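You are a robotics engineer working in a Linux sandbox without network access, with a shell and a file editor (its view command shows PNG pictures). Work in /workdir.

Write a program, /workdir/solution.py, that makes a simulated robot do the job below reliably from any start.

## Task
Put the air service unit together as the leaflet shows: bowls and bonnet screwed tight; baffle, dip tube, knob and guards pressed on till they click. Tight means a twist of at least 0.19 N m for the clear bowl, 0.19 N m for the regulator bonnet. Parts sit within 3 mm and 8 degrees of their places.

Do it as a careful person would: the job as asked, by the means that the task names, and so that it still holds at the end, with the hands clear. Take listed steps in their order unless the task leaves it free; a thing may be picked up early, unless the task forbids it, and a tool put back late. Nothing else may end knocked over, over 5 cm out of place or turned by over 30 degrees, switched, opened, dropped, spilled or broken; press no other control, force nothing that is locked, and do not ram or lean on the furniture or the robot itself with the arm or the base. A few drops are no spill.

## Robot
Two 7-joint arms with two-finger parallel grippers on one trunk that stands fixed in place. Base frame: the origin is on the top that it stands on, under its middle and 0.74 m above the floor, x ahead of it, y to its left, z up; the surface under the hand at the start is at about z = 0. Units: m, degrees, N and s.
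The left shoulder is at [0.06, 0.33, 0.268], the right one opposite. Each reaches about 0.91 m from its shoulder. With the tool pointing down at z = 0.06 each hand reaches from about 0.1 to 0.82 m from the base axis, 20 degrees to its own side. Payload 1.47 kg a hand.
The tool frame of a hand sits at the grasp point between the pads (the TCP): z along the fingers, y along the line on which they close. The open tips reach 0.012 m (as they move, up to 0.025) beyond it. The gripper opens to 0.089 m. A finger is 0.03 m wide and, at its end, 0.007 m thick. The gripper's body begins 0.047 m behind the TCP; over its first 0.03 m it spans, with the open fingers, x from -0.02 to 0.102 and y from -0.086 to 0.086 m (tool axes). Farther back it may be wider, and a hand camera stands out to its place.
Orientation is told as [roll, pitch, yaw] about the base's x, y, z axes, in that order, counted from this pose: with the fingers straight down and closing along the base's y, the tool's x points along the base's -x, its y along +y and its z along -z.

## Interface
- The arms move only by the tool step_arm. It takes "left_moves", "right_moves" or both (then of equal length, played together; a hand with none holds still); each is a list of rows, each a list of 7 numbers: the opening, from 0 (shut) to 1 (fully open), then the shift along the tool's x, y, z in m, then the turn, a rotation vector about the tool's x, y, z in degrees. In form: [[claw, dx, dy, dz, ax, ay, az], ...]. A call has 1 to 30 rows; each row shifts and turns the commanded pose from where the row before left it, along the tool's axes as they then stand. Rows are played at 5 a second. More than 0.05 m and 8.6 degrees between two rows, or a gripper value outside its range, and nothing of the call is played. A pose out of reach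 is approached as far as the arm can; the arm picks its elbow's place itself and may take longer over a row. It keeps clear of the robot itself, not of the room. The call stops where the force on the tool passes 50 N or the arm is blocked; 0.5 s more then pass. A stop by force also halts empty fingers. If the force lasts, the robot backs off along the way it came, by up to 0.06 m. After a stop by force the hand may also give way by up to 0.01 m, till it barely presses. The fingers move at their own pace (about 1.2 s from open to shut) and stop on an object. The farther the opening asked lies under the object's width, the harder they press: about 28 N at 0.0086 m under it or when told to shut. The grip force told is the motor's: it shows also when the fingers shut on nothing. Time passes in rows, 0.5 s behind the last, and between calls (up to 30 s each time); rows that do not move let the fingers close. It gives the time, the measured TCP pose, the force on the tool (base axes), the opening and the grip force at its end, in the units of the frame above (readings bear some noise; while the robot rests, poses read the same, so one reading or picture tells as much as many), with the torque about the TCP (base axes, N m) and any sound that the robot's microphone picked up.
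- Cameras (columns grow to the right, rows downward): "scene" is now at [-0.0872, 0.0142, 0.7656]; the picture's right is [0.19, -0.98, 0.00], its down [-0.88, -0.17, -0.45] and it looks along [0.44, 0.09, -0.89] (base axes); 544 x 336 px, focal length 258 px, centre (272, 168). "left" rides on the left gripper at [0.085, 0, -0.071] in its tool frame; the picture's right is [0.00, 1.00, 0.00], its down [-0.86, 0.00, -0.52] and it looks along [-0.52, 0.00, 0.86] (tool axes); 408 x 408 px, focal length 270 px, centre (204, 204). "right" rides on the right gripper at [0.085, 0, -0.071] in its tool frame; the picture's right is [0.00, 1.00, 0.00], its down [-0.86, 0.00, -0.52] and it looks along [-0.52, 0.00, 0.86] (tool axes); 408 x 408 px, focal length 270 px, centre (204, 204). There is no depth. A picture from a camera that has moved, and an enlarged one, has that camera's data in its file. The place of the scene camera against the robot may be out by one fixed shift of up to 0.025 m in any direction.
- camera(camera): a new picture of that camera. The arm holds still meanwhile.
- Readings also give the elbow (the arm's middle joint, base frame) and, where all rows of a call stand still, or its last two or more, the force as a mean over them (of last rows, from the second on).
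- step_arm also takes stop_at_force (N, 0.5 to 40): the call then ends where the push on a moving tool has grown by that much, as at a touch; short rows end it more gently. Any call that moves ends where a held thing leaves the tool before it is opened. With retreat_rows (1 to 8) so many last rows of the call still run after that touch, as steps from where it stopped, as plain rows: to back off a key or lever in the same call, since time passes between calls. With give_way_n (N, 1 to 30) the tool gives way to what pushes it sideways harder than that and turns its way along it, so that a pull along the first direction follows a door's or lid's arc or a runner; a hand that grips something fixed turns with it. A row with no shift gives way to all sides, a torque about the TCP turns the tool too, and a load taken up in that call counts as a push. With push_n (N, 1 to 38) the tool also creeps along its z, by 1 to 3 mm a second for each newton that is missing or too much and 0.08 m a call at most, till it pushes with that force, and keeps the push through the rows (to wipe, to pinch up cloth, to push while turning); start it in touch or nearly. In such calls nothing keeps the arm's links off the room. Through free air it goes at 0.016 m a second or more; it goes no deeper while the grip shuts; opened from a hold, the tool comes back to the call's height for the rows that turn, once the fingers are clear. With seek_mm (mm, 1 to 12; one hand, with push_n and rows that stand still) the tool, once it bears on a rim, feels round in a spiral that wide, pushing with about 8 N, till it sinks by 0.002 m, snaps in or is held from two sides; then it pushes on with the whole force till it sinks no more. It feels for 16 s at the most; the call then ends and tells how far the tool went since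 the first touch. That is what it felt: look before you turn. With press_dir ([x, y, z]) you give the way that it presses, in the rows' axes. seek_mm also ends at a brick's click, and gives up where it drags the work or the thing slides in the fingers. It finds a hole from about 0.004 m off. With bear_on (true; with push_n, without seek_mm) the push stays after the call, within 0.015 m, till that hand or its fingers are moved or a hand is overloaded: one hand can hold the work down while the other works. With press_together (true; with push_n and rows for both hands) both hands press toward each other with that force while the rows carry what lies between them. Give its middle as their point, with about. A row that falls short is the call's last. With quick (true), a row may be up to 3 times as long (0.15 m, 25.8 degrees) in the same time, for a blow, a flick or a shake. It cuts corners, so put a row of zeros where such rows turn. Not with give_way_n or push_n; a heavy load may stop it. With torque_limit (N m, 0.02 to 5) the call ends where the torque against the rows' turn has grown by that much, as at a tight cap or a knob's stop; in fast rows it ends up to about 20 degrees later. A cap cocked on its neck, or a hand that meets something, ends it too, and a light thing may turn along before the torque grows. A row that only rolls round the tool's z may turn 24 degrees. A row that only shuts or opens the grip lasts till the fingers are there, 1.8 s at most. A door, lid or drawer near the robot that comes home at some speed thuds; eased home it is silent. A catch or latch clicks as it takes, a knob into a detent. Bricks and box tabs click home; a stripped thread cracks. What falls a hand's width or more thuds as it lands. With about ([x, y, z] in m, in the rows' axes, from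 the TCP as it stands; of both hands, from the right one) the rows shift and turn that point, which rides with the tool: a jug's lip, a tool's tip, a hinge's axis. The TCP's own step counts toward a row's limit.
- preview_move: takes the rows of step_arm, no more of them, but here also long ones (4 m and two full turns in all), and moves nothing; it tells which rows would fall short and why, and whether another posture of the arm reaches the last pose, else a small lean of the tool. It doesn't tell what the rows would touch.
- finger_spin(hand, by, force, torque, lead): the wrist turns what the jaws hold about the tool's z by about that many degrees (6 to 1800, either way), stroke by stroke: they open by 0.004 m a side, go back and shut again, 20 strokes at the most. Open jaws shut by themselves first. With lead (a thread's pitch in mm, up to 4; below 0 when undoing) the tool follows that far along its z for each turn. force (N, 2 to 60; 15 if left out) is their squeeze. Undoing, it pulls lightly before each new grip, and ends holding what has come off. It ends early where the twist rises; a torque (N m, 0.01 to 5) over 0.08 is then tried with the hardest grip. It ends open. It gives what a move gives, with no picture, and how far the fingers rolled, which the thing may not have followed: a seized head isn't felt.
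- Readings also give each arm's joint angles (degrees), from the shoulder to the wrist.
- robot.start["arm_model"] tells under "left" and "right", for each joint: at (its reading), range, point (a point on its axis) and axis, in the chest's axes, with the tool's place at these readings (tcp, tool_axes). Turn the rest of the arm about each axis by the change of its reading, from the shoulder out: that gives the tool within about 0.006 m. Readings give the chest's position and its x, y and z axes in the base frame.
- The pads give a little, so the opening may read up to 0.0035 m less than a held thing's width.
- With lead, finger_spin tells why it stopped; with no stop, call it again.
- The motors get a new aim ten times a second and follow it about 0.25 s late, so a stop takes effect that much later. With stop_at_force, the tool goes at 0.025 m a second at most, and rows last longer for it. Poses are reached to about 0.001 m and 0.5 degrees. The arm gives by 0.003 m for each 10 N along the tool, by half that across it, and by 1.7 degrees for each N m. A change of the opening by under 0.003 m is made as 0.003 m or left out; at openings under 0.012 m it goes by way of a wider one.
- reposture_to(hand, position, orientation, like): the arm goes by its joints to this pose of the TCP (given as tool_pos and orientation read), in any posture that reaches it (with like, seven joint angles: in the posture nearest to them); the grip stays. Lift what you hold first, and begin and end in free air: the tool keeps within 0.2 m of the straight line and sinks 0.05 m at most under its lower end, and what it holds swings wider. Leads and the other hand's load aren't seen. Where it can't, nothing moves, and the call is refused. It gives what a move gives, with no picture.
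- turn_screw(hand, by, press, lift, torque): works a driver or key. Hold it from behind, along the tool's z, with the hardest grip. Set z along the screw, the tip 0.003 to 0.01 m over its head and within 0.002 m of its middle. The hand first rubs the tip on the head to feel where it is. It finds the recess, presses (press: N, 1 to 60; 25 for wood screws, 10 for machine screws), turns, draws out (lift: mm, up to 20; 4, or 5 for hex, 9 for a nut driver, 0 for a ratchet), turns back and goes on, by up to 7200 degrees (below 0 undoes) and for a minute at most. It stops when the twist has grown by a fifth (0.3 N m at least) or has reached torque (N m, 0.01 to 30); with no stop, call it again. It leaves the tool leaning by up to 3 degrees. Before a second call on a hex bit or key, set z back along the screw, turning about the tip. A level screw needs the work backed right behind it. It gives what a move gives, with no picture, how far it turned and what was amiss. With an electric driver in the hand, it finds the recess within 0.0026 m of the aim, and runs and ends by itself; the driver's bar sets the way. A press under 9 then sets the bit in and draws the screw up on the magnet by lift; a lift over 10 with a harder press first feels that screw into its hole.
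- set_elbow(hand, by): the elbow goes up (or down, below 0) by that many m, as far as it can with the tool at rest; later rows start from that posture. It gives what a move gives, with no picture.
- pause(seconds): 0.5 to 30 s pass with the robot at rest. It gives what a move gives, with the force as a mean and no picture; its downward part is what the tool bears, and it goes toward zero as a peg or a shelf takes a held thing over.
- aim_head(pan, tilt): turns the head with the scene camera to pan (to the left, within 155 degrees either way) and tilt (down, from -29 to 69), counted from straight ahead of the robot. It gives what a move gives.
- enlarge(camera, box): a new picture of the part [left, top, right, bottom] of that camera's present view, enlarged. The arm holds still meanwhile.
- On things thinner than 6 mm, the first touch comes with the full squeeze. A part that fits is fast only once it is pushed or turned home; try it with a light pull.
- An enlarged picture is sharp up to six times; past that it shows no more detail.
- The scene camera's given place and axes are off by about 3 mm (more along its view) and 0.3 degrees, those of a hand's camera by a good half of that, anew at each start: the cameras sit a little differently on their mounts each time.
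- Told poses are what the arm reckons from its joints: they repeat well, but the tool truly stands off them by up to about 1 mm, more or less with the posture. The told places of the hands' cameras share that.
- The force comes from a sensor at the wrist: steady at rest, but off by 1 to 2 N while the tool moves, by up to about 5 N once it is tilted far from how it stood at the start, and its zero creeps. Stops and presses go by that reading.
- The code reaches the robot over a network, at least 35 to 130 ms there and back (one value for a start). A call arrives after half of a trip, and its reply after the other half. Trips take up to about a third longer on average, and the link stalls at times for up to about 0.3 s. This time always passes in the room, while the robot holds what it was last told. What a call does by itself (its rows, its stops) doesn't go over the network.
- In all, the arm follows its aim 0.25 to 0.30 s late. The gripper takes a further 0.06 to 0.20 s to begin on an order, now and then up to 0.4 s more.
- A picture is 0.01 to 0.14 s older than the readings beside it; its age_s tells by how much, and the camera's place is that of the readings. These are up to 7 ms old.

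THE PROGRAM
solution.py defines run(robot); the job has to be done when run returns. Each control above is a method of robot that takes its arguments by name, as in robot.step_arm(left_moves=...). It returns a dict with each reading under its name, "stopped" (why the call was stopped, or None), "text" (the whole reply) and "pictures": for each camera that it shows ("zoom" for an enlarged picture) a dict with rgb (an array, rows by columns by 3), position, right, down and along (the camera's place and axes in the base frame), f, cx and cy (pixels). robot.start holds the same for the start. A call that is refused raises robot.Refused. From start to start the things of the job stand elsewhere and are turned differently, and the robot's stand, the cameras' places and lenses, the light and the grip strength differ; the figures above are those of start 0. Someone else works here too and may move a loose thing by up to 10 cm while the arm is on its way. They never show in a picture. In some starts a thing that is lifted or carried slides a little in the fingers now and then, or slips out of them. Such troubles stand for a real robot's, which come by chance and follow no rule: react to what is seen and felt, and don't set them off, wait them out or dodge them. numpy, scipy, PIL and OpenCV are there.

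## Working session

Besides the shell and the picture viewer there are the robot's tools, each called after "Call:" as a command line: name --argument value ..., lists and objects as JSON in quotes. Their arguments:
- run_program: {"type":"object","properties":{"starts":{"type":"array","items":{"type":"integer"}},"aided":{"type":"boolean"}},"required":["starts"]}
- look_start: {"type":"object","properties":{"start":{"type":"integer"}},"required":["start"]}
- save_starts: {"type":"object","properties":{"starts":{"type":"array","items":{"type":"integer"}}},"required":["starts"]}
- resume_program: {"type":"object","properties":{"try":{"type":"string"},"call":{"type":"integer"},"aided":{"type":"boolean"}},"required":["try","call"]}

Start 0 reads:
clock: 0.0
left_tool_pos: [0.3567, 0.2952, 0.3485]
left_orientation: [0.0, 0.0, 0.1]
left_force: [0.0, 0.0, 0.0]
left_moment: [0.0, 0.0, 0.0]
left_finger_gap: 0.0889
left_grip_force: 0.0
left_joint angles: [56.6, -44.2, -31.8, 127.0, -21.6, 92.3, -148.2]
left_elbow: [-0.0122, 0.489, 0.5089]
right_tool_pos: [0.4872, -0.0876, 0.3329]
right_orientation: [0.0, -0.2, 0.0]
right_force: [0.0, 0.0, 0.0]
right_moment: [0.0, 0.0, 0.0]
right_finger_gap: 0.0889
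right_grip_force: 0.0
right_joint angles: [19.0, 2.3, 10.8, 97.1, -0.5, 80.5, -150.1]
right_elbow: [0.1171, -0.2999, 0.5591]
chest position: [0.0002, -0.0001, 0.2681]
chest axes: [[1.0, 0.0004, 0.0], [-0.0004, 1.0, 0.0], [0.0, 0.0, 1.0]]
head pan, tilt: [11.1, 63.2]
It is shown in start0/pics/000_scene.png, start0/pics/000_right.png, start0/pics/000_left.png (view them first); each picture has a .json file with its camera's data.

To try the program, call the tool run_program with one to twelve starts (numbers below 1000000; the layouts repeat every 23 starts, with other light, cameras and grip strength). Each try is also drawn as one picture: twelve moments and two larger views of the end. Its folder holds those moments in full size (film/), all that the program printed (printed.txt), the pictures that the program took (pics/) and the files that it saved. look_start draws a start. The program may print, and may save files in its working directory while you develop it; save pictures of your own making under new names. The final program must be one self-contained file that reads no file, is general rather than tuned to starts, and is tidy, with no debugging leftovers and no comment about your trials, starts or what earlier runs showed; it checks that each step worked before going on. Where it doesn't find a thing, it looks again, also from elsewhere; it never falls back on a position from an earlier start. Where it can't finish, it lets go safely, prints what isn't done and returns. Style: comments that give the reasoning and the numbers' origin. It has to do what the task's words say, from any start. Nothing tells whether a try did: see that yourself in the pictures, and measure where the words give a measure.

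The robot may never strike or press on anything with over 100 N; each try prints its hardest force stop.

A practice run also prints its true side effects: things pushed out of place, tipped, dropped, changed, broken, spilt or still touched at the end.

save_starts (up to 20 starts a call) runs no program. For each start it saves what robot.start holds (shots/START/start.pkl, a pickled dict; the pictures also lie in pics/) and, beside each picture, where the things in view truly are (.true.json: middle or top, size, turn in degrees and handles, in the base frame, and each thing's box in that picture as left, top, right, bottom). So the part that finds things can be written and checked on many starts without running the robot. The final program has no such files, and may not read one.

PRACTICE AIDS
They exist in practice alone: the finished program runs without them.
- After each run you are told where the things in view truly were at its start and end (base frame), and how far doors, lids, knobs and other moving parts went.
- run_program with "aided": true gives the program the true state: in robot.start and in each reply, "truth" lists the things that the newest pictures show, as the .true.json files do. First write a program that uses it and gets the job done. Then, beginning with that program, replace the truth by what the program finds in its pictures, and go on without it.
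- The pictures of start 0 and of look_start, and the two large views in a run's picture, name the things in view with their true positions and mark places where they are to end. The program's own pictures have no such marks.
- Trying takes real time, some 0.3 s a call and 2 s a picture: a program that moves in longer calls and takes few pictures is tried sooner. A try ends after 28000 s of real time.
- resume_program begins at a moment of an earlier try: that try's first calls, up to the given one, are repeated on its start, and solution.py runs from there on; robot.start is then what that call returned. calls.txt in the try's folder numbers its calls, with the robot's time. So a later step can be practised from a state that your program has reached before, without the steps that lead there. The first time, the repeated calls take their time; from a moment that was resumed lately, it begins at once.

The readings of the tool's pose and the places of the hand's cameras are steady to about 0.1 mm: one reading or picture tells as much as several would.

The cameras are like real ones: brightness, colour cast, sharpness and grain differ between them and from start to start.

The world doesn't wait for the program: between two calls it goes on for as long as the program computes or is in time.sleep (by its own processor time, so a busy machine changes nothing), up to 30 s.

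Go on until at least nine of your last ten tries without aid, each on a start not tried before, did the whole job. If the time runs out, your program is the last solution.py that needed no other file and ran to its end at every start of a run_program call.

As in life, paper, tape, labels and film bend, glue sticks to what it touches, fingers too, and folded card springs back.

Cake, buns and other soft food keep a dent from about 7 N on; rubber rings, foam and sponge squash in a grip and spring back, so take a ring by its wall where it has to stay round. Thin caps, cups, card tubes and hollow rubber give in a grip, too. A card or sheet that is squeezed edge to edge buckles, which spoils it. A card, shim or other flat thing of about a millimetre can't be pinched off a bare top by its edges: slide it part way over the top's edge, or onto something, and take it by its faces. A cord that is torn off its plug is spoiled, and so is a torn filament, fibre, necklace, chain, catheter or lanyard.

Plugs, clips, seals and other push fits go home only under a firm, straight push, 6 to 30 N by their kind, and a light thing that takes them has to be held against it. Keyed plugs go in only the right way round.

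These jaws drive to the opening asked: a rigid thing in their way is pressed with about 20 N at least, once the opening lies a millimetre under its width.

```bash
cd /workdir; ls -laR . | head -50; cat start0/pics/*.json; nproc; free -g; python3 -c "import cv2, scipy, numpy; print(cv2.__version__, scipy.__version__, numpy.__version__)"
```

```text
.:
total 16
drwxr-xr-x  4 agent agent 4096 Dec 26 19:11 .
drwxr-xr-x 22 root  root  4096 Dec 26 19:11 ..
drwxr-xr-x  2 agent agent 4096 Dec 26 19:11 pics
drwxr-xr-x  3 agent agent 4096 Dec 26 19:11 start0

./pics:
total 8
drwxr-xr-x 2 agent agent 4096 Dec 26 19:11 .
drwxr-xr-x 4 agent agent 4096 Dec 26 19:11 ..

./start0:
total 12
drwxr-xr-x 3 agent agent 4096 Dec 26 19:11 .
drwxr-xr-x 4 agent agent 4096 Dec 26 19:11 ..
drwxr-xr-x 2 agent agent 4096 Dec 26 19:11 pics

./start0/pics:
total 724
drwxr-xr-x 2 agent agent   4096 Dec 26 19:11 .
drwxr-xr-x 3 agent agent   4096 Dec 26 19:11 ..
-rw-r--r-- 1 agent agent    194 Jan  1  1970 000_left.json
-rw-r--r-- 1 agent agent 224939 Jan  1  1970 000_left.png
-rw-r--r-- 1 agent agent    196 Jan  1  1970 000_right.json
-rw-r--r-- 1 agent agent 220883 Jan  1  1970 000_right.png
-rw-r--r-- 1 agent agent    197 Jan  1  1970 000_scene.json
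-rw-r--r-- 1 agent agent 272347 Jan  1  1970 000_scene.png
{"position": [0.2706, 0.2941, 0.4199], "right": [-0.001, 1.0, 0.0002], "down": [0.8553, 0.0008, 0.5181], "along": [0.5181, 0.0008, -0.8553], "f": 269.7, "cx": 204.0, "cy": 204.0, "age_s": 0.024}{"position": [0.4033, -0.0887, 0.4037], "right": [0.0002, 1.0, 0.0003], "down": [0.8537, -0.0005, 0.5207], "along": [0.5207, 0.0002, -0.8537], "f": 269.7, "cx": 204.0, "cy": 204.0, "age_s": 0.043}{"position": [-0.0872, 0.0142, 0.7656], "right": [0.193, -0.9812, 0.0], "down": [-0.8758, -0.1723, -0.4509], "along": [0.4424, 0.087, -0.8926], "f": 258.2, "cx": 272.0, "cy": 168.0, "age_s": 0.027}2
               total        used        free      shared  buff/cache   available
Mem:               3           0           3           0           0           3
Swap:              0           0           0
4.12.0 1.16.1 2.3.5
```

View /workdir/start0/pics/000_scene.png

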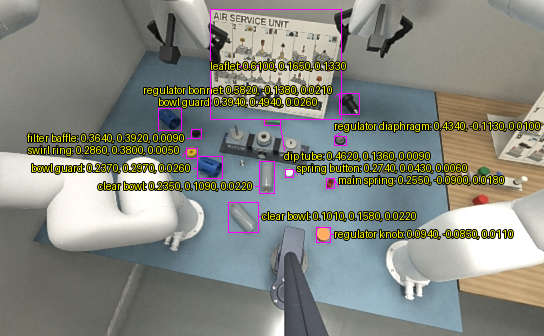

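View /workdir/start0/pics/000_right.png

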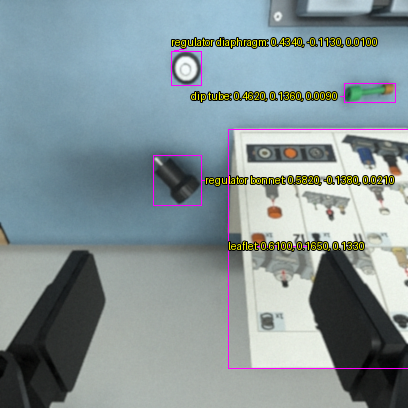

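View /workdir/start0/pics/000_left.png

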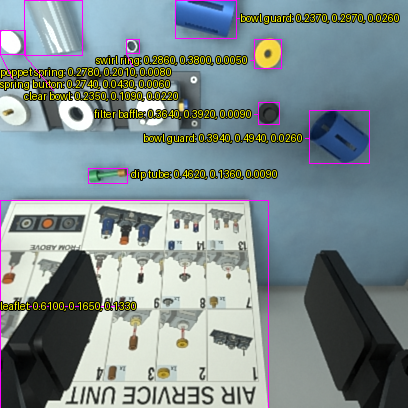

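Call:
save_starts --starts '[0,1,2,3,4,5,6,7,8,9,10,11,12,13,14,15,16,17,18,19]'

```text
shots/0: start.pkl, pics/000_scene.true.json, pics/000_right.true.json, pics/000_left.true.json
shots/1: start.pkl, pics/000_scene.true.json, pics/000_right.true.json, pics/000_left.true.json
shots/2: start.pkl, pics/000_scene.true.json, pics/000_right.true.json, pics/000_left.true.json
shots/3: start.pkl, pics/000_scene.true.json, pics/000_right.true.json, pics/000_left.true.json
shots/4: start.pkl, pics/000_scene.true.json, pics/000_right.true.json, pics/000_left.true.json
shots/5: start.pkl, pics/000_scene.true.json, pics/000_right.true.json, pics/000_left.true.json
shots/6: start.pkl, pics/000_scene.true.json, pics/000_right.true.json, pics/000_left.true.json
shots/7: start.pkl, pics/000_scene.true.json, pics/000_right.true.json, pics/000_left.true.json
shots/8: start.pkl, pics/000_scene.true.json, pics/000_right.true.json, pics/000_left.true.json
shots/9: start.pkl, pics/000_scene.true.json, pics/000_right.true.json, pics/000_left.true.json
shots/10: start.pkl, pics/000_scene.true.json, pics/000_right.true.json, pics/000_left.true.json
shots/11: start.pkl, pics/000_scene.true.json, pics/000_right.true.json, pics/000_left.true.json
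shots/12: start.pkl, pics/000_scene.true.json, pics/000_right.true.json, pics/000_left.true.json
shots/13: start.pkl, pics/000_scene.true.json, pics/000_right.true.json, pics/000_left.true.json
shots/14: start.pkl, pics/000_scene.true.json, pics/000_right.true.json, pics/000_left.true.json
shots/15: start.pkl, pics/000_scene.true.json, pics/000_right.true.json, pics/000_left.true.json
shots/16: start.pkl, pics/000_scene.true.json, pics/000_right.true.json, pics/000_left.true.json
shots/17: start.pkl, pics/000_scene.true.json, pics/000_right.true.json, pics/000_left.true.json
shots/18: start.pkl, pics/000_scene.true.json, pics/000_right.true.json, pics/000_left.true.json
shots/19: start.pkl, pics/000_scene.true.json, pics/000_right.true.json, pics/000_left.true.json
```

```bash
cd /workdir; ls -R shots | head -30; cat shots/0/pics/*scene.true.json; python3 -c "
import pickle
s=pickle.load(open('shots/0/start.pkl','rb'))
for k,v in s.items():
    if k!='pictures': print(k, v)
print(s['pictures']['scene'].keys())
"
```

```text
shots:
0
1
10
11
12
13
14
15
16
17
18
19
2
3
4
5
6
7
8
9

shots/0:
pics
start.pkl

shots/0/pics:
000_left.json
000_left.png
000_left.true.json
{"time_s": 0.0, "things": [{"name": "swirl ring", "centre": [0.286, 0.38, 0.005], "size": [0.034, 0.034, 0.01], "yaw": 99.0, "tilt": 0, "foot_top_z": [0.0, 0.01], "box": [186, 148, 197, 158]}, {"name": "poppet spring", "centre": [0.278, 0.201, 0.008], "size": [0.015, 0.015, 0.015], "yaw": -73.0, "tilt": 0, "foot_top_z": [0.0, 0.015]}, {"name": "regulator diaphragm", "centre": [0.434, -0.113, 0.01], "size": [0.04, 0.04, 0.019], "yaw": 49.0, "tilt": 0, "foot_top_z": [0.0, 0.019], "box": [334, 136, 346, 145]}, {"name": "main spring", "centre": [0.255, -0.09, 0.018], "size": [0.021, 0.021, 0.036], "yaw": 69.0, "tilt":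 0, "foot_top_z": [0.0, 0.036], "box": [326, 178, 334, 188]}, {"name": "spring button", "centre": [0.274, 0.043, 0.006], "size": [0.026, 0.026, 0.011], "yaw": -44.0, "tilt": 0, "foot_top_z": [0.0, 0.011], "box": [285, 169, 293, 177]}, {"name": "filter baffle", "centre": [0.364, 0.392, 0.009], "size": [0.032, 0.032, 0.017], "yaw": 163.0, "tilt": 0, "foot_top_z": [0.0, 0.017], "box": [191, 129, 201, 138]}, {"name": "clear bowl", "centre": [0.235, 0.109, 0.022], "size": [0.044, 0.044, 0.099], "yaw": -171.0, "tilt": 90, "foot_top_z": [0.0, 0.044], "box": [259, 161, 274, 193]}, {"name": "bowl guard", "centre": [0.394, 0.494, 0.026], "size": [0.051, 0.051, 0.064], "yaw": -119.0, "tilt": 90, "foot_top_z": [0.0, 0.051], "box": [158, 108, 181, 130]}, {"name": "clear bowl", "centre": [0.101, 0.158, 0.022], "size": [0.044, 0.044, 0.099], "yaw": 54.0, "tilt": 90, "foot_top_z": [0.0, 0.044], "box": [228, 202, 258, 232]}, {"name": "bowl guard", "centre": [0.237, 0.297, 0.026], "size": [0.051, 0.051, 0.064], "yaw": -9.0, "tilt": 90, "foot_top_z": [0.0, 0.051], "box": [197, 156, 222, 178]}, {"name": "regulator bonnet", "centre": [0.582, -0.138, 0.021], "size": [0.05, 0.05, 0.076], "yaw": -88.0, "tilt": 100, "foot_top_z": [-0.014, 0.057], "box": [339, 93, 359, 114]}, {"name": "regulator knob", "centre": [0.094, -0.085, 0.011], "size": [0.038, 0.038, 0.022], "yaw": -171.0, "tilt": 0, "foot_top_z": [0.0, 0.022], "box": [316, 227, 330, 242]}, {"name": "dip tube", "centre": [0.462, 0.136, 0.009], "size": [0.02, 0.02, 0.06], "yaw": 97.0, "tilt": 94, "foot_top_z": [-0.003, 0.021], "box": [264, 119, 280, 125]}, {"name": "leaflet", "centre": [0.61, 0.165, 0.133], "size": [0.42, 0.193, 0.265], "yaw": -90.0, "tilt": 0, "foot_top_z": [0.0, 0.265], "box": [210, 9, 341, 119]}]}stopped None
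text clock: 0.0
left_tool_pos: [0.3567, 0.2952, 0.3485]
left_orientation: [0.0, 0.0, 0.1]
left_force: [0.0, 0.0, 0.0]
left_moment: [0.0, 0.0, 0.0]
left_finger_gap: 0.0889
left_grip_force: 0.0
left_joint angles: [56.6, -44.2, -31.8, 127.0, -21.6, 92.3, -148.2]
left_elbow: [-0.0122, 0.489, 0.5089]
right_tool_pos: [0.4872, -0.0876, 0.3329]
right_orientation: [0.0, -0.2, 0.0]
right_force: [0.0, 0.0, 0.0]
right_moment: [0.0, 0.0, 0.0]
right_finger_gap: 0.0889
right_grip_force: 0.0
right_joint angles: [19.0, 2.3, 10.8, 97.1, -0.5, 80.5, -150.1]
right_elbow: [0.1171, -0.2999, 0.5591]
chest position: [0.0002, -0.0001, 0.2681]
chest axes: [[1.0, 0.0004, 0.0], [-0.0004, 1.0, 0.0], [0.0, 0.0, 1.0]]
head pan, tilt: [11.1, 63.2]
clock 0.0
left_tool_pos [0.3567, 0.2952, 0.3485]
left_orientation [0.0, 0.0, 0.1]
left_force [0.0, 0.0, 0.0]
left_moment [0.0, 0.0, 0.0]
left_finger_gap 0.0889
left_grip_force 0.0
left_joint angles [56.6, -44.2, -31.8, 127.0, -21.6, 92.3, -148.2]
left_elbow [-0.0122, 0.489, 0.5089]
right_tool_pos [0.4872, -0.0876, 0.3329]
right_orientation [0.0, -0.2, 0.0]
right_force [0.0, 0.0, 0.0]
right_moment [0.0, 0.0, 0.0]
right_finger_gap 0.0889
right_grip_force 0.0
right_joint angles [19.0, 2.3, 10.8, 97.1, -0.5, 80.5, -150.1]
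right_elbow [0.1171, -0.2999, 0.5591]
chest position [0.0002, -0.0001, 0.2681]
chest axes [[1.0, 0.0004, 0.0], [-0.0004, 1.0, 0.0], [0.0, 0.0, 1.0]]
head pan, tilt [11.1, 63.2]
arm_model {'left': {'at': [56.62, -44.17, -31.83, 127.03, -21.57, 92.3, -148.24], 'range': [[-175.0, 175.0], [-116.0, 118.0], [-175.0, 175.0], [-3.0, 181.0], [-175.0, 175.0], [-95.0, 178.0], [-175.0, 175.0]], 'point': [[0.06, 0.33, 0.0], [0.06, 0.33, 0.0], [-0.0523, 0.5005, 0.2102], [-0.0116, 0.489, 0.2413], [0.292, 0.335, 0.3272], [0.292, 0.335, 0.3272], [0.3567, 0.295, 0.2303]], 'axis': [[0.0, 0.0, -1.0], [0.835, 0.5502, 0.0], [0.3834, -0.5818, -0.7173], [0.5013, 0.7834, -0.3675], [-0.8502, 0.5249, -0.0407], [0.5254, 0.8509, -0.0002], [-0.0004, 0.0005, 1.0]], 'slides': [False, False, False, False, False, False, False], 'tcp': [0.3568, 0.295, 0.0805], 'tool_axes': [[-1.0, -0.0012, -0.0004], [-0.0012, 1.0, -0.0005], [0.0004, -0.0005, -1.0]]}, 'right': {'at': [19.02, 2.28, 10.83, 97.12, -0.54, 80.5, -150.07], 'range': [[-175.0, 175.0], [-116.0, 118.0], [-175.0, 175.0], [-3.0, 181.0], [-175.0, 175.0], [-95.0, 178.0], [-175.0, 175.0]], 'point': [[0.06, -0.33, 0.0], [0.06, -0.33, 0.0], [0.071, -0.3262, 0.2928], [0.1165, -0.3001, 0.2908], [0.4206, -0.1258, 0.3115], [0.4206, -0.1258, 0.3115], [0.4868, -0.0879, 0.2147]], 'axis': [[0.0, 0.0, 1.0], [-0.3258, 0.9454, 0.0], [0.0376, 0.0129, 0.9992], [-0.4976, 0.8674, 0.0075], [0.8553, 0.492, -0.1626], [-0.4989, 0.8666, -0.0018], [0.0031, -0.0003, -1.0]], 'slides': [False, False, False, False, False, False, False], 'tcp': [0.4873, -0.0879, 0.0649], 'tool_axes': [[-1.0, -0.0001, -0.0031], [-0.0001, 1.0, -0.0003], [0.0031, -0.0003, -1.0]]}}
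dict_keys(['position', 'right', 'down', 'along', 'f', 'cx', 'cy', 'age_s', 'rgb'])
```

```bash
cd /workdir; cat > solution.py <<'EOF'
import numpy as np
from PIL import Image
def run(robot):
    r=robot.aim_head(pan=11,tilt=45)
    print(r['text'])
    r=robot.camera(camera='scene')
    for box in ([190,60,290,140],[270,60,370,140],[190,120,290,200],[270,120,370,200],[190,60,370,210]):
        r=robot.enlarge(camera='scene',box=box)
        print(r['text'], r['pictures']['zoom']['rgb'].shape)
    for box in ([0,190,140,300],[130,190,270,300],[0,290,140,408],[130,290,270,408],[0,50,210,160]):
        r=robot.enlarge(camera='left',box=box)
        print(r['text'], r['pictures']['zoom']['rgb'].shape)
EOF
python3 - <<'EOF'
import json,glob
for s in range(20):
    d={}
    t=json.load(open(f'shots/{s}/pics/000_scene.true.json'))['things']
    print('==',s)
    for x in t: print('  ',x['name'],x['centre'],x['size'],x['yaw'],x['tilt']) if s<4 else None
    print(len(t))
EOF
```

```text
== 0
   swirl ring [0.286, 0.38, 0.005] [0.034, 0.034, 0.01] 99.0 0
   poppet spring [0.278, 0.201, 0.008] [0.015, 0.015, 0.015] -73.0 0
   regulator diaphragm [0.434, -0.113, 0.01] [0.04, 0.04, 0.019] 49.0 0
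   main spring [0.255, -0.09, 0.018] [0.021, 0.021, 0.036] 69.0 0
   spring button [0.274, 0.043, 0.006] [0.026, 0.026, 0.011] -44.0 0
   filter baffle [0.364, 0.392, 0.009] [0.032, 0.032, 0.017] 163.0 0
   clear bowl [0.235, 0.109, 0.022] [0.044, 0.044, 0.099] -171.0 90
   bowl guard [0.394, 0.494, 0.026] [0.051, 0.051, 0.064] -119.0 90
   clear bowl [0.101, 0.158, 0.022] [0.044, 0.044, 0.099] 54.0 90
   bowl guard [0.237, 0.297, 0.026] [0.051, 0.051, 0.064] -9.0 90
   regulator bonnet [0.582, -0.138, 0.021] [0.05, 0.05, 0.076] -88.0 100
   regulator knob [0.094, -0.085, 0.011] [0.038, 0.038, 0.022] -171.0 0
   dip tube [0.462, 0.136, 0.009] [0.02, 0.02, 0.06] 97.0 94
   leaflet [0.61, 0.165, 0.133] [0.42, 0.193, 0.265] -90.0 0
14
== 1
   swirl ring [0.444, 0.126, 0.005] [0.034, 0.034, 0.01] 136.0 0
   filter element [0.231, 0.245, 0.017] [0.026, 0.026, 0.034] -8.0 0
   poppet spring [0.49, -0.34, 0.008] [0.015, 0.015, 0.015] -66.0 0
   brass poppet [0.368, -0.414, 0.009] [0.015, 0.015, 0.018] 42.0 0
   regulator diaphragm [0.261, 0.074, 0.01] [0.04, 0.04, 0.019] 53.0 0
   main spring [0.11, -0.014, 0.018] [0.021, 0.021, 0.036] -66.0 0
   spring button [0.423, -0.122, 0.006] [0.026, 0.026, 0.011] -125.0 0
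   filter baffle [0.386, 0.337, 0.009] [0.032, 0.032, 0.017] 111.0 0
   clear bowl [0.419, 0.024, 0.022] [0.044, 0.044, 0.099] 75.0 90
   bowl guard [0.472, 0.22, 0.026] [0.051, 0.051, 0.064] -63.0 90
   clear bowl [0.234, -0.068, 0.022] [0.044, 0.044, 0.099] -67.0 90
   bowl guard [0.237, 0.17, 0.026] [0.051, 0.051, 0.064] -128.0 90
   regulator knob [0.431, -0.25, 0.011] [0.038, 0.038, 0.022] -159.0 0
   dip tube [0.427, -0.344, 0.009] [0.02, 0.02, 0.06] -119.0 94
   leaflet [0.627, -0.06, 0.133] [0.42, 0.193, 0.265] -90.0 0
15
== 2
   swirl ring [0.136, 0.213, 0.005] [0.034, 0.034, 0.01] -44.0 0
   filter element [0.282, -0.032, 0.017] [0.026, 0.026, 0.034] -115.0 0
   poppet spring [0.344, -0.194, 0.008] [0.015, 0.015, 0.015] -20.0 0
   brass poppet [0.435, -0.031, 0.009] [0.015, 0.015, 0.018] -40.0 0
   regulator diaphragm [0.109, -0.13, 0.01] [0.04, 0.04, 0.019] 117.0 0
   main spring [0.384, -0.326, 0.018] [0.021, 0.021, 0.036] -172.0 0
   spring button [0.329, -0.476, 0.006] [0.026, 0.026, 0.011] -101.0 0
   filter baffle [0.265, 0.229, 0.009] [0.032, 0.032, 0.017] 142.0 0
   clear bowl [0.228, 0.333, 0.022] [0.044, 0.044, 0.099] 105.0 90
   bowl guard [0.422, 0.186, 0.026] [0.051, 0.051, 0.064] -12.0 90
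   clear bowl [0.16, -0.013, 0.022] [0.044, 0.044, 0.099] 60.0 90
   bowl guard [0.459, 0.384, 0.026] [0.051, 0.051, 0.064] 18.0 90
   regulator bonnet [0.243, -0.322, 0.021] [0.05, 0.05, 0.076] 69.0 100
   regulator knob [0.422, -0.183, 0.011] [0.038, 0.038, 0.022] -39.0 0
   dip tube [0.456, -0.377, 0.009] [0.02, 0.02, 0.06] -113.0 94
   leaflet [0.627, -0.01, 0.133] [0.42, 0.193, 0.265] -90.0 0
16
== 3
   swirl ring [0.447, 0.291, 0.005] [0.034, 0.034, 0.01] 28.0 0
   filter element [0.193, 0.195, 0.017] [0.026, 0.026, 0.034] -109.0 0
   poppet spring [0.449, 0.023, 0.008] [0.015, 0.015, 0.015] 134.0 0
   brass poppet [0.49, -0.069, 0.009] [0.015, 0.015, 0.018] 137.0 0
   regulator diaphragm [0.237, -0.004, 0.01] [0.04, 0.04, 0.019] -149.0 0
   main spring [0.316, -0.208, 0.018] [0.021, 0.021, 0.036] -30.0 0
   spring button [0.274, -0.265, 0.006] [0.026, 0.026, 0.011] 27.0 0
   filter baffle [0.173, -0.083, 0.009] [0.032, 0.032, 0.017] -95.0 0
   clear bowl [0.13, 0.105, 0.022] [0.044, 0.044, 0.099] 131.0 90
   bowl guard [0.269, 0.156, 0.026] [0.051, 0.051, 0.064] 161.0 90
   clear bowl [0.513, -0.294, 0.022] [0.044, 0.044, 0.099] 119.0 90
   bowl guard [0.353, 0.394, 0.026] [0.051, 0.051, 0.064] 162.0 90
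   regulator bonnet [0.233, -0.361, 0.021] [0.05, 0.05, 0.076] -164.0 100
   regulator knob [0.405, -0.148, 0.011] [0.038, 0.038, 0.022] 151.0 0
   dip tube [0.494, -0.208, 0.009] [0.02, 0.02, 0.06] -180.0 94
   leaflet [0.617, 0.033, 0.133] [0.42, 0.193, 0.265] -89.0 0
16
== 4
15
== 5
13
== 6
16
== 7
16
== 8
16
== 9
15
== 10
14
== 11
12
== 12
14
== 13
15
== 14
16
== 15
16
== 16
15
== 17
16
== 18
14
== 19
16
```

Call:
run_program --starts '[0]' --aided true

```text
start 0: the program ran to its end; ended at 2 s after 12 calls; force stops 0; side effects: none; picture: runs/002_start0/film.png
truly, at the start (base frame, m): swirl ring middle [0.286, 0.38, 0.005], turned 99.0 degrees; poppet spring middle [0.278, 0.201, 0.008], turned -73.0 degrees; regulator diaphragm middle [0.434, -0.113, 0.01], turned 49.0 degrees; main spring middle [0.255, -0.09, 0.018], turned 69.0 degrees; spring button middle [0.274, 0.043, 0.006], turned -44.0 degrees; filter baffle middle [0.364, 0.392, 0.009], turned 163.0 degrees; clear bowl middle [0.235, 0.109, 0.022], turned -171.0 degrees; bowl guard middle [0.394, 0.494, 0.026], turned -119.0 degrees; clear bowl middle [0.101, 0.158, 0.022], turned 54.0 degrees; bowl guard middle [0.237, 0.297, 0.026], turned -9.0 degrees; regulator bonnet middle [0.582, -0.138, 0.021], turned -88.0 degrees; regulator knob middle [0.094, -0.085, 0.011], turned -171.0 degrees; dip tube middle [0.462, 0.136, 0.009], turned 97.0 degrees; leaflet middle [0.61, 0.165, 0.133], turned -90.0 degrees
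truly, at the end (base frame, m): swirl ring middle [0.286, 0.38, 0.005], turned 99.0 degrees; filter element middle [0.205, 0.468, 0.017], turned 115.0 degrees; poppet spring middle [0.278, 0.201, 0.008], turned -73.0 degrees; regulator diaphragm middle [0.434, -0.113, 0.01], turned 49.0 degrees; main spring middle [0.255, -0.09, 0.018], turned 69.0 degrees; spring button middle [0.274, 0.043, 0.006], turned -44.0 degrees; filter baffle middle [0.364, 0.392, 0.009], turned 163.0 degrees; clear bowl middle [0.235, 0.109, 0.022], turned -171.0 degrees; bowl guard middle [0.394, 0.494, 0.026], turned -119.0 degrees; clear bowl middle [0.101, 0.158, 0.022], turned 54.0 degrees; bowl guard middle [0.237, 0.297, 0.026], turned -9.0 degrees; regulator bonnet middle [0.582, -0.138, 0.021], turned -88.0 degrees; dip tube middle [0.462, 0.136, 0.009], turned 97.0 degrees; leaflet middle [0.61, 0.165, 0.133], turned -90.0 degrees
clock: 1.2
left_tool_pos: [0.3568, 0.2951, 0.3485]
left_orientation: [0.0, 0.0, 0.1]
left_force: [0.0, 0.1, -0.2]
left_moment: [-0.01, 0.0, 0.0]
left_finger_gap: 0.0889
left_grip_force: 0.0
left_joint angles: [56.6, -44.2, -31.8, 127.0, -21.6, 92.3, -148.2]
left_elbow: [-0.0122, 0.489, 0.5089]
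right_tool_pos: [0.4872, -0.0878, 0.3329]
right_orientation: [0.0, -0.2, 0.0]
right_force: [0.0, 0.0, 0.1]
right_moment: [0.0, 0.01, 0.0]
right_finger_gap: 0.0889
right_grip_force: 0.0
right_joint angles: [19.0, 2.3, 10.8, 97.1, -0.5, 80.5, -150.1]
right_elbow: [0.1159, -0.3001, 0.5589]
chest position: [0.0002, -0.0001, 0.2681]
chest axes: [[1.0, 0.0, 0.0], [0.0, 1.0, 0.0], [0.0, 0.0, 1.0]]
head pan, tilt: [10.9, 45.1]
4.20 times; it has an f, cx and cy of its own (336, 544, 3)
4.20 times; it has an f, cx and cy of its own (336, 544, 3)
4.20 times; it has an f, cx and cy of its own (336, 544, 3)
4.20 times; it has an f, cx and cy of its own (336, 544, 3)
2.24 times; it has an f, cx and cy of its own (336, 544, 3)
2.91 times; it has an f, cx and cy of its own (408, 408, 3)
2.91 times; it has an f, cx and cy of its own (408, 408, 3)
2.91 times; it has an f, cx and cy of its own (408, 408, 3)
2.91 times; it has an f, cx and cy of its own (408, 408, 3)
1.94 times; it has an f, cx and cy of its own (408, 408, 3)
```

```bash
cd /workdir; ls -R runs/002_start0; cat runs/002_start0/calls.txt | head -20
```

```text
runs/002_start0:
calls.txt
film
film.png
pics
printed.txt
solution.py

runs/002_start0/film:
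00_0s.png
01_0s.png
02_0s.png
03_1s.png
04_1s.png
05_1s.png
06_1s.png
07_1s.png
08_1s.png
09_2s.png
10_2s.png
11_2s.png

runs/002_start0/pics:
000_left.json
000_left.png
000_right.json
000_right.png
000_scene.json
000_scene.png
002_scene.json
002_scene.png
003_zoom.json
003_zoom.png
004_zoom.json
004_zoom.png
005_zoom.json
005_zoom.png
006_zoom.json
006_zoom.png
007_zoom.json
007_zoom.png
008_zoom.json
008_zoom.png
009_zoom.json
009_zoom.png
010_zoom.json
010_zoom.png
011_zoom.json
011_zoom.png
012_zoom.json
012_zoom.png
1 1.2 s aim_head
2 1.3 s camera
3 1.4 s enlarge
4 1.4 s enlarge
5 1.5 s enlarge
6 1.5 s enlarge
7 1.6 s enlarge
8 1.6 s enlarge
9 1.7 s enlarge
10 1.8 s enlarge
11 1.9 s enlarge
12 1.9 s enlarge
```

View /workdir/runs/002_start0/film.png

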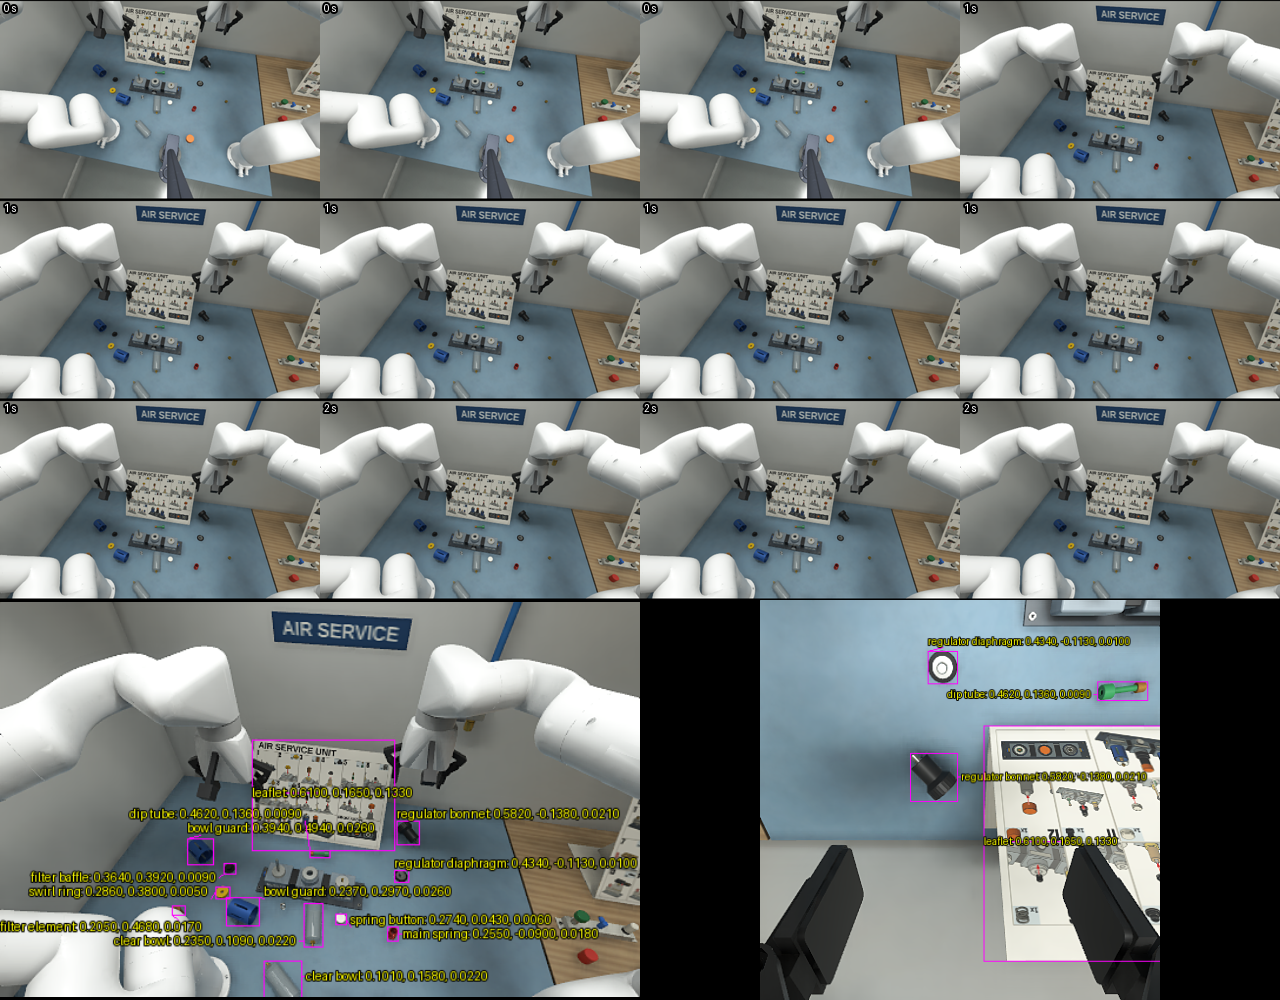

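```bash
cd /workdir; cat > solution.py <<'EOF'
import numpy as np
from PIL import Image
def run(robot):
    robot.step_arm(left_moves=[[1,0.02,0.03,0,0,0,0]]*5,right_moves=[[1,0.03,-0.03,0,0,0,0]]*5)
    r=robot.aim_head(pan=11,tilt=45)
    r=robot.camera(camera='scene')
    rows=[]
    for y in (110,166,222):
        row=[]
        for x in (205,295):
            r=robot.enlarge(camera='scene',box=[x,y,x+90,y+56])
            row.append(r['pictures']['zoom']['rgb'])
        rows.append(np.hstack(row))
    Image.fromarray(np.vstack(rows)).save('leaf.png')
EOF
python3 - <<'EOF'
from PIL import Image
ims=[Image.open(f'/workdir/runs/002_start0/pics/{i:03d}_zoom.png') for i in (8,9,10,11)]
W=Image.new('RGB',(816,816))
for k,im in enumerate(ims): W.paste(im,((k%2)*408,(k//2)*408))
W.rotate(180).save('/workdir/pics/a.png')
EOF
```

```text
(no output)
```

Call:
run_program --starts '[0]'

```text
start 0: the program ran to its end; ended at 3 s after 9 calls; force stops 0; side effects: none; picture: runs/003_start0/film.png
truly, at the start (base frame, m): swirl ring middle [0.286, 0.38, 0.005], turned 99.0 degrees; poppet spring middle [0.278, 0.201, 0.008], turned -73.0 degrees; regulator diaphragm middle [0.434, -0.113, 0.01], turned 49.0 degrees; main spring middle [0.255, -0.09, 0.018], turned 69.0 degrees; spring button middle [0.274, 0.043, 0.006], turned -44.0 degrees; filter baffle middle [0.364, 0.392, 0.009], turned 163.0 degrees; clear bowl middle [0.235, 0.109, 0.022], turned -171.0 degrees; bowl guard middle [0.394, 0.494, 0.026], turned -119.0 degrees; clear bowl middle [0.101, 0.158, 0.022], turned 54.0 degrees; bowl guard middle [0.237, 0.297, 0.026], turned -9.0 degrees; regulator bonnet middle [0.582, -0.138, 0.021], turned -88.0 degrees; regulator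 knob middle [0.094, -0.085, 0.011], turned -171.0 degrees; dip tube middle [0.462, 0.136, 0.009], turned 97.0 degrees; leaflet middle [0.61, 0.165, 0.133], turned -90.0 degrees
truly, at the end (base frame, m): swirl ring middle [0.286, 0.38, 0.005], turned 99.0 degrees; filter element middle [0.205, 0.468, 0.017], turned 115.0 degrees; poppet spring middle [0.278, 0.201, 0.008], turned -73.0 degrees; brass poppet middle [0.34, -0.265, 0.009], turned -104.0 degrees; regulator diaphragm middle [0.434, -0.113, 0.01], turned 49.0 degrees; main spring middle [0.255, -0.09, 0.018], turned 69.0 degrees; spring button middle [0.274, 0.043, 0.006], turned -44.0 degrees; filter baffle middle [0.364, 0.392, 0.009], turned 163.0 degrees; clear bowl middle [0.235, 0.109, 0.022], turned -171.0 degrees; bowl guard middle [0.394, 0.494, 0.026], turned -119.0 degrees; clear bowl middle [0.101, 0.158, 0.022], turned 54.0 degrees; bowl guard middle [0.237, 0.297, 0.026], turned -9.0 degrees; regulator bonnet middle [0.582, -0.138, 0.021], turned -88.0 degrees; dip tube middle [0.462, 0.136, 0.009], turned 97.0 degrees; stroke adjuster middle [0.368, -0.545, 0.036], turned -90.0 degrees; inlet cap middle [0.288, -0.55, 0.015], turned -90.0 degrees
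```

View /workdir/pics/a.png

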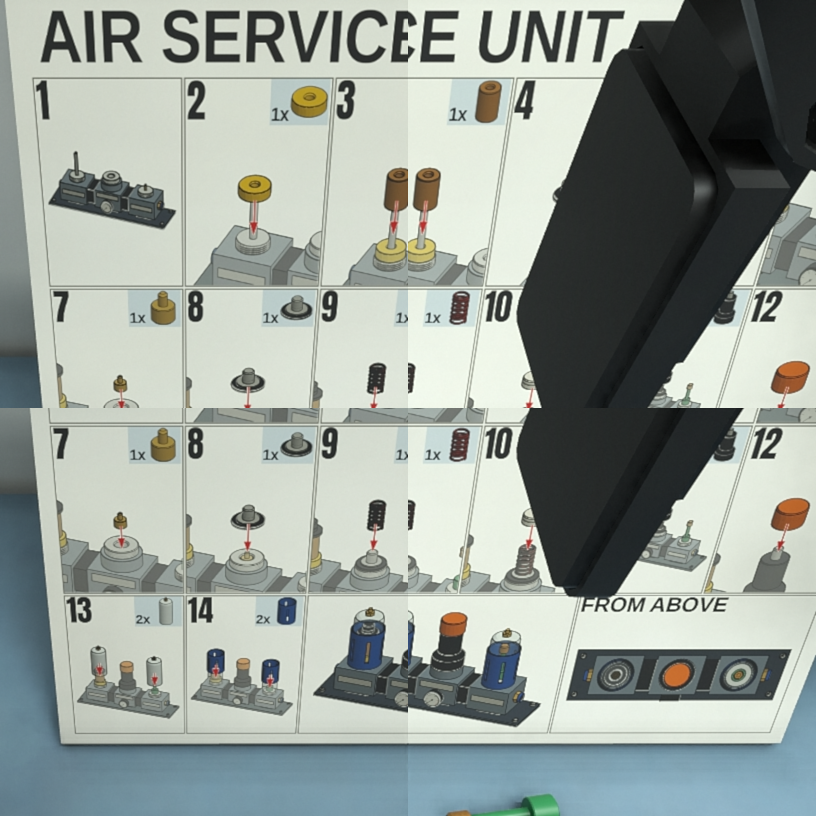

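View /workdir/runs/003_start0/leaf.png

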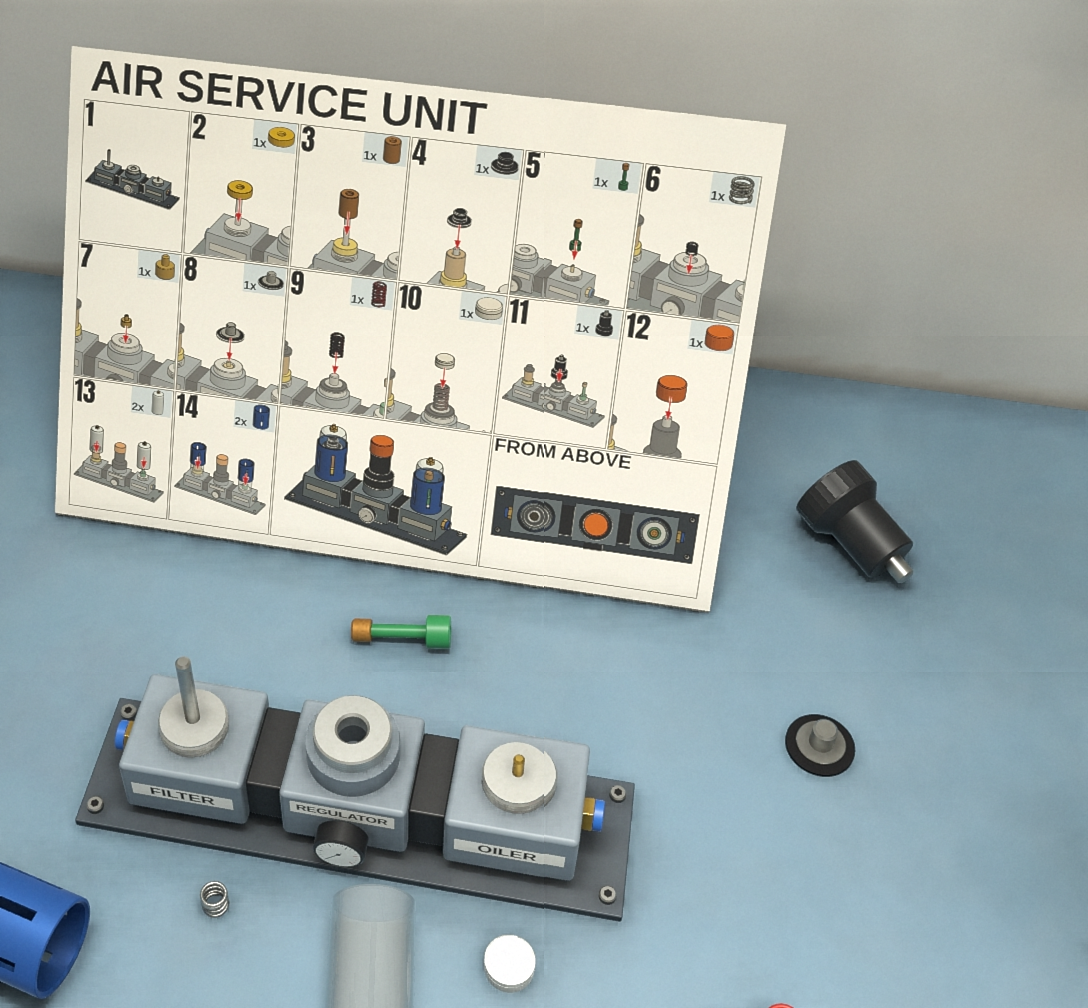

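```bash
cd /workdir; python3 - <<'EOF'
from PIL import Image
import pickle
for b in range(2):
    W=Image.new('RGB',(544*3,336*3))
    for k in range(9):
        s=pickle.load(open(f'shots/{1+b*9+k}/start.pkl','rb'))
        W.paste(Image.fromarray(s['pictures']['scene']['rgb']),((k%3)*544,(k//3)*336))
        print(1+b*9+k,s['left_tool_pos'],s['right_tool_pos'],s['head pan, tilt'],s['chest position'],s['pictures']['scene']['position'],s['pictures']['scene']['f'],s['pictures']['left']['f'], s['left_joint angles'])
    W.save(f'pics/m{b}.png')
EOF
```

```text
1 [0.4626, 0.0066, 0.3637] [0.37, -0.3722, 0.3113] [-18.5, 63.2] [-0.0002, 0.0, 0.2681] [-0.0897 -0.0235  0.7657] 226.0 269.7 [26.5, 8.7, 13.8, 84.4, -2.1, 87.3, -139.7]
2 [0.388, 0.0571, 0.3076] [0.3363, -0.2008, 0.3451] [5.0, 63.5] [0.0001, 0.0, 0.2683] [-0.0867  0.0065  0.7652] 210.2 269.7 [32.5, -10.4, 6.6, 115.0, 1.1, 75.2, -141.3]
3 [0.3739, 0.1154, 0.3923] [0.3385, -0.1965, 0.397] [3.3, 64.7] [0.0001, -0.0, 0.2679] [-0.0883  0.0041  0.7638] 276.3 269.7 [39.2, -17.6, -3.9, 107.9, -1.2, 89.7, -144.5]
4 [0.3422, 0.1889, 0.3564] [0.384, -0.077, 0.3596] [-0.8, 63.3] [0.0, -0.0001, 0.2679] [-0.086  -0.001   0.7654] 258.9 269.7 [68.8, -37.3, -28.6, 123.8, -16.8, 90.1, -134.7]
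5 [0.463, -0.0094, 0.3299] [0.5496, -0.3297, 0.3297] [-9.2, 64.0] [0.0, 0.0001, 0.268] [-0.0881 -0.0116  0.7646] 206.2 269.7 [26.0, 10.0, 15.9, 88.4, -2.7, 82.0, -137.9]
6 [0.3825, 0.0841, 0.3291] [0.3578, -0.2937, 0.3666] [2.7, 68.1] [0.0001, 0.0001, 0.268] [-0.094   0.003   0.7596] 233.0 269.7 [37.1, -14.3, 0.2, 115.2, 0.0, 79.1, -142.7]
7 [0.363, 0.147, 0.3678] [0.3665, -0.1378, 0.3198] [-9.6, 59.8] [-0.0, 0.0002, 0.268] [-0.0816 -0.0133  0.7702] 272.0 269.7 [62.7, -26.2, -23.6, 116.6, -10.2, 87.8, -138.4]
8 [0.3623, 0.1477, 0.3461] [0.3945, -0.241, 0.3391] [-0.1, 63.0] [0.0, -0.0, 0.268] [-8.550e-02 -1.000e-04  7.659e-01] 212.6 269.7 [61.4, -26.7, -23.2, 120.7, -10.3, 84.4, -138.6]
9 [0.3601, 0.1545, 0.3833] [0.4087, -0.2182, 0.3138] [3.7, 65.4] [-0.0002, -0.0, 0.268] [-0.0896  0.0046  0.7629] 207.8 269.7 [60.6, -26.6, -22.1, 114.6, -9.7, 90.4, -139.4]
10 [0.3833, 0.079, 0.3606] [0.3668, -0.2814, 0.3718] [1.4, 61.7] [0.0001, -0.0, 0.2681] [-0.0834  0.0019  0.7676] 217.2 269.7 [46.9, -13.3, -7.8, 109.1, -1.8, 84.0, -140.6]
11 [0.4405, 0.2948, 0.3183] [0.5051, -0.0875, 0.3664] [14.5, 64.3] [0.0002, 0.0002, 0.2679] [-0.0899  0.0182  0.7642] 249.4 269.7 [61.7, -28.5, -44.5, 120.1, -20.0, 81.9, -156.1]
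12 [0.3567, 0.2947, 0.3583] [0.4613, -0.0356, 0.3422] [7.5, 62.1] [-0.0001, -0.0001, 0.268] [-0.0847  0.0099  0.7671] 279.5 269.7 [56.7, -43.6, -31.3, 125.2, -21.0, 93.7, -148.6]
13 [0.3756, 0.3686, 0.3059] [0.3188, -0.0338, 0.3906] [16.8, 58.1] [-0.0, -0.0002, 0.2682] [-0.0815  0.0237  0.7727] 268.3 269.7 [-42.3, -36.4, 26.3, 132.7, 15.5, 81.0, 156.9]
14 [0.4623, -0.013, 0.3636] [0.1863, -0.7099, 0.3136] [-15.3, 66.4] [0.0001, -0.0001, 0.268] [-0.0934 -0.0183  0.7616] 252.3 269.7 [31.6, 11.1, 10.3, 81.1, -2.0, 87.9, -138.2]
15 [0.3788, 0.2658, 0.3219] [0.3769, -0.1069, 0.3476] [6.9, 62.3] [-0.0002, -0.0, 0.2682] [-0.085   0.0091  0.7668] 253.1 269.7 [74.3, -46.5, -42.1, 127.4, -29.1, 90.5, -137.8]
16 [0.3711, 0.1247, 0.3996] [0.353, -0.1693, 0.3849] [7.2, 67.1] [0.0, -0.0001, 0.268] [-0.0927  0.0085  0.7609] 213.1 269.7 [39.9, -18.9, -5.1, 107.7, -1.6, 91.1, -145.0]
17 [0.3377, 0.1985, 0.3888] [0.3542, -0.1677, 0.3897] [8.9, 63.5] [0.0, 0.0002, 0.2682] [-0.0872  0.0114  0.7652] 227.7 269.7 [51.2, -33.5, -17.1, 119.0, -9.3, 93.3, -143.7]
18 [0.3566, 0.1616, 0.3498] [0.3577, -0.1597, 0.3298] [1.8, 65.6] [-0.0001, 0.0003, 0.268] [-0.0897  0.0022  0.7627] 235.4 269.7 [61.6, -29.6, -23.8, 121.8, -11.4, 85.7, -138.5]
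```

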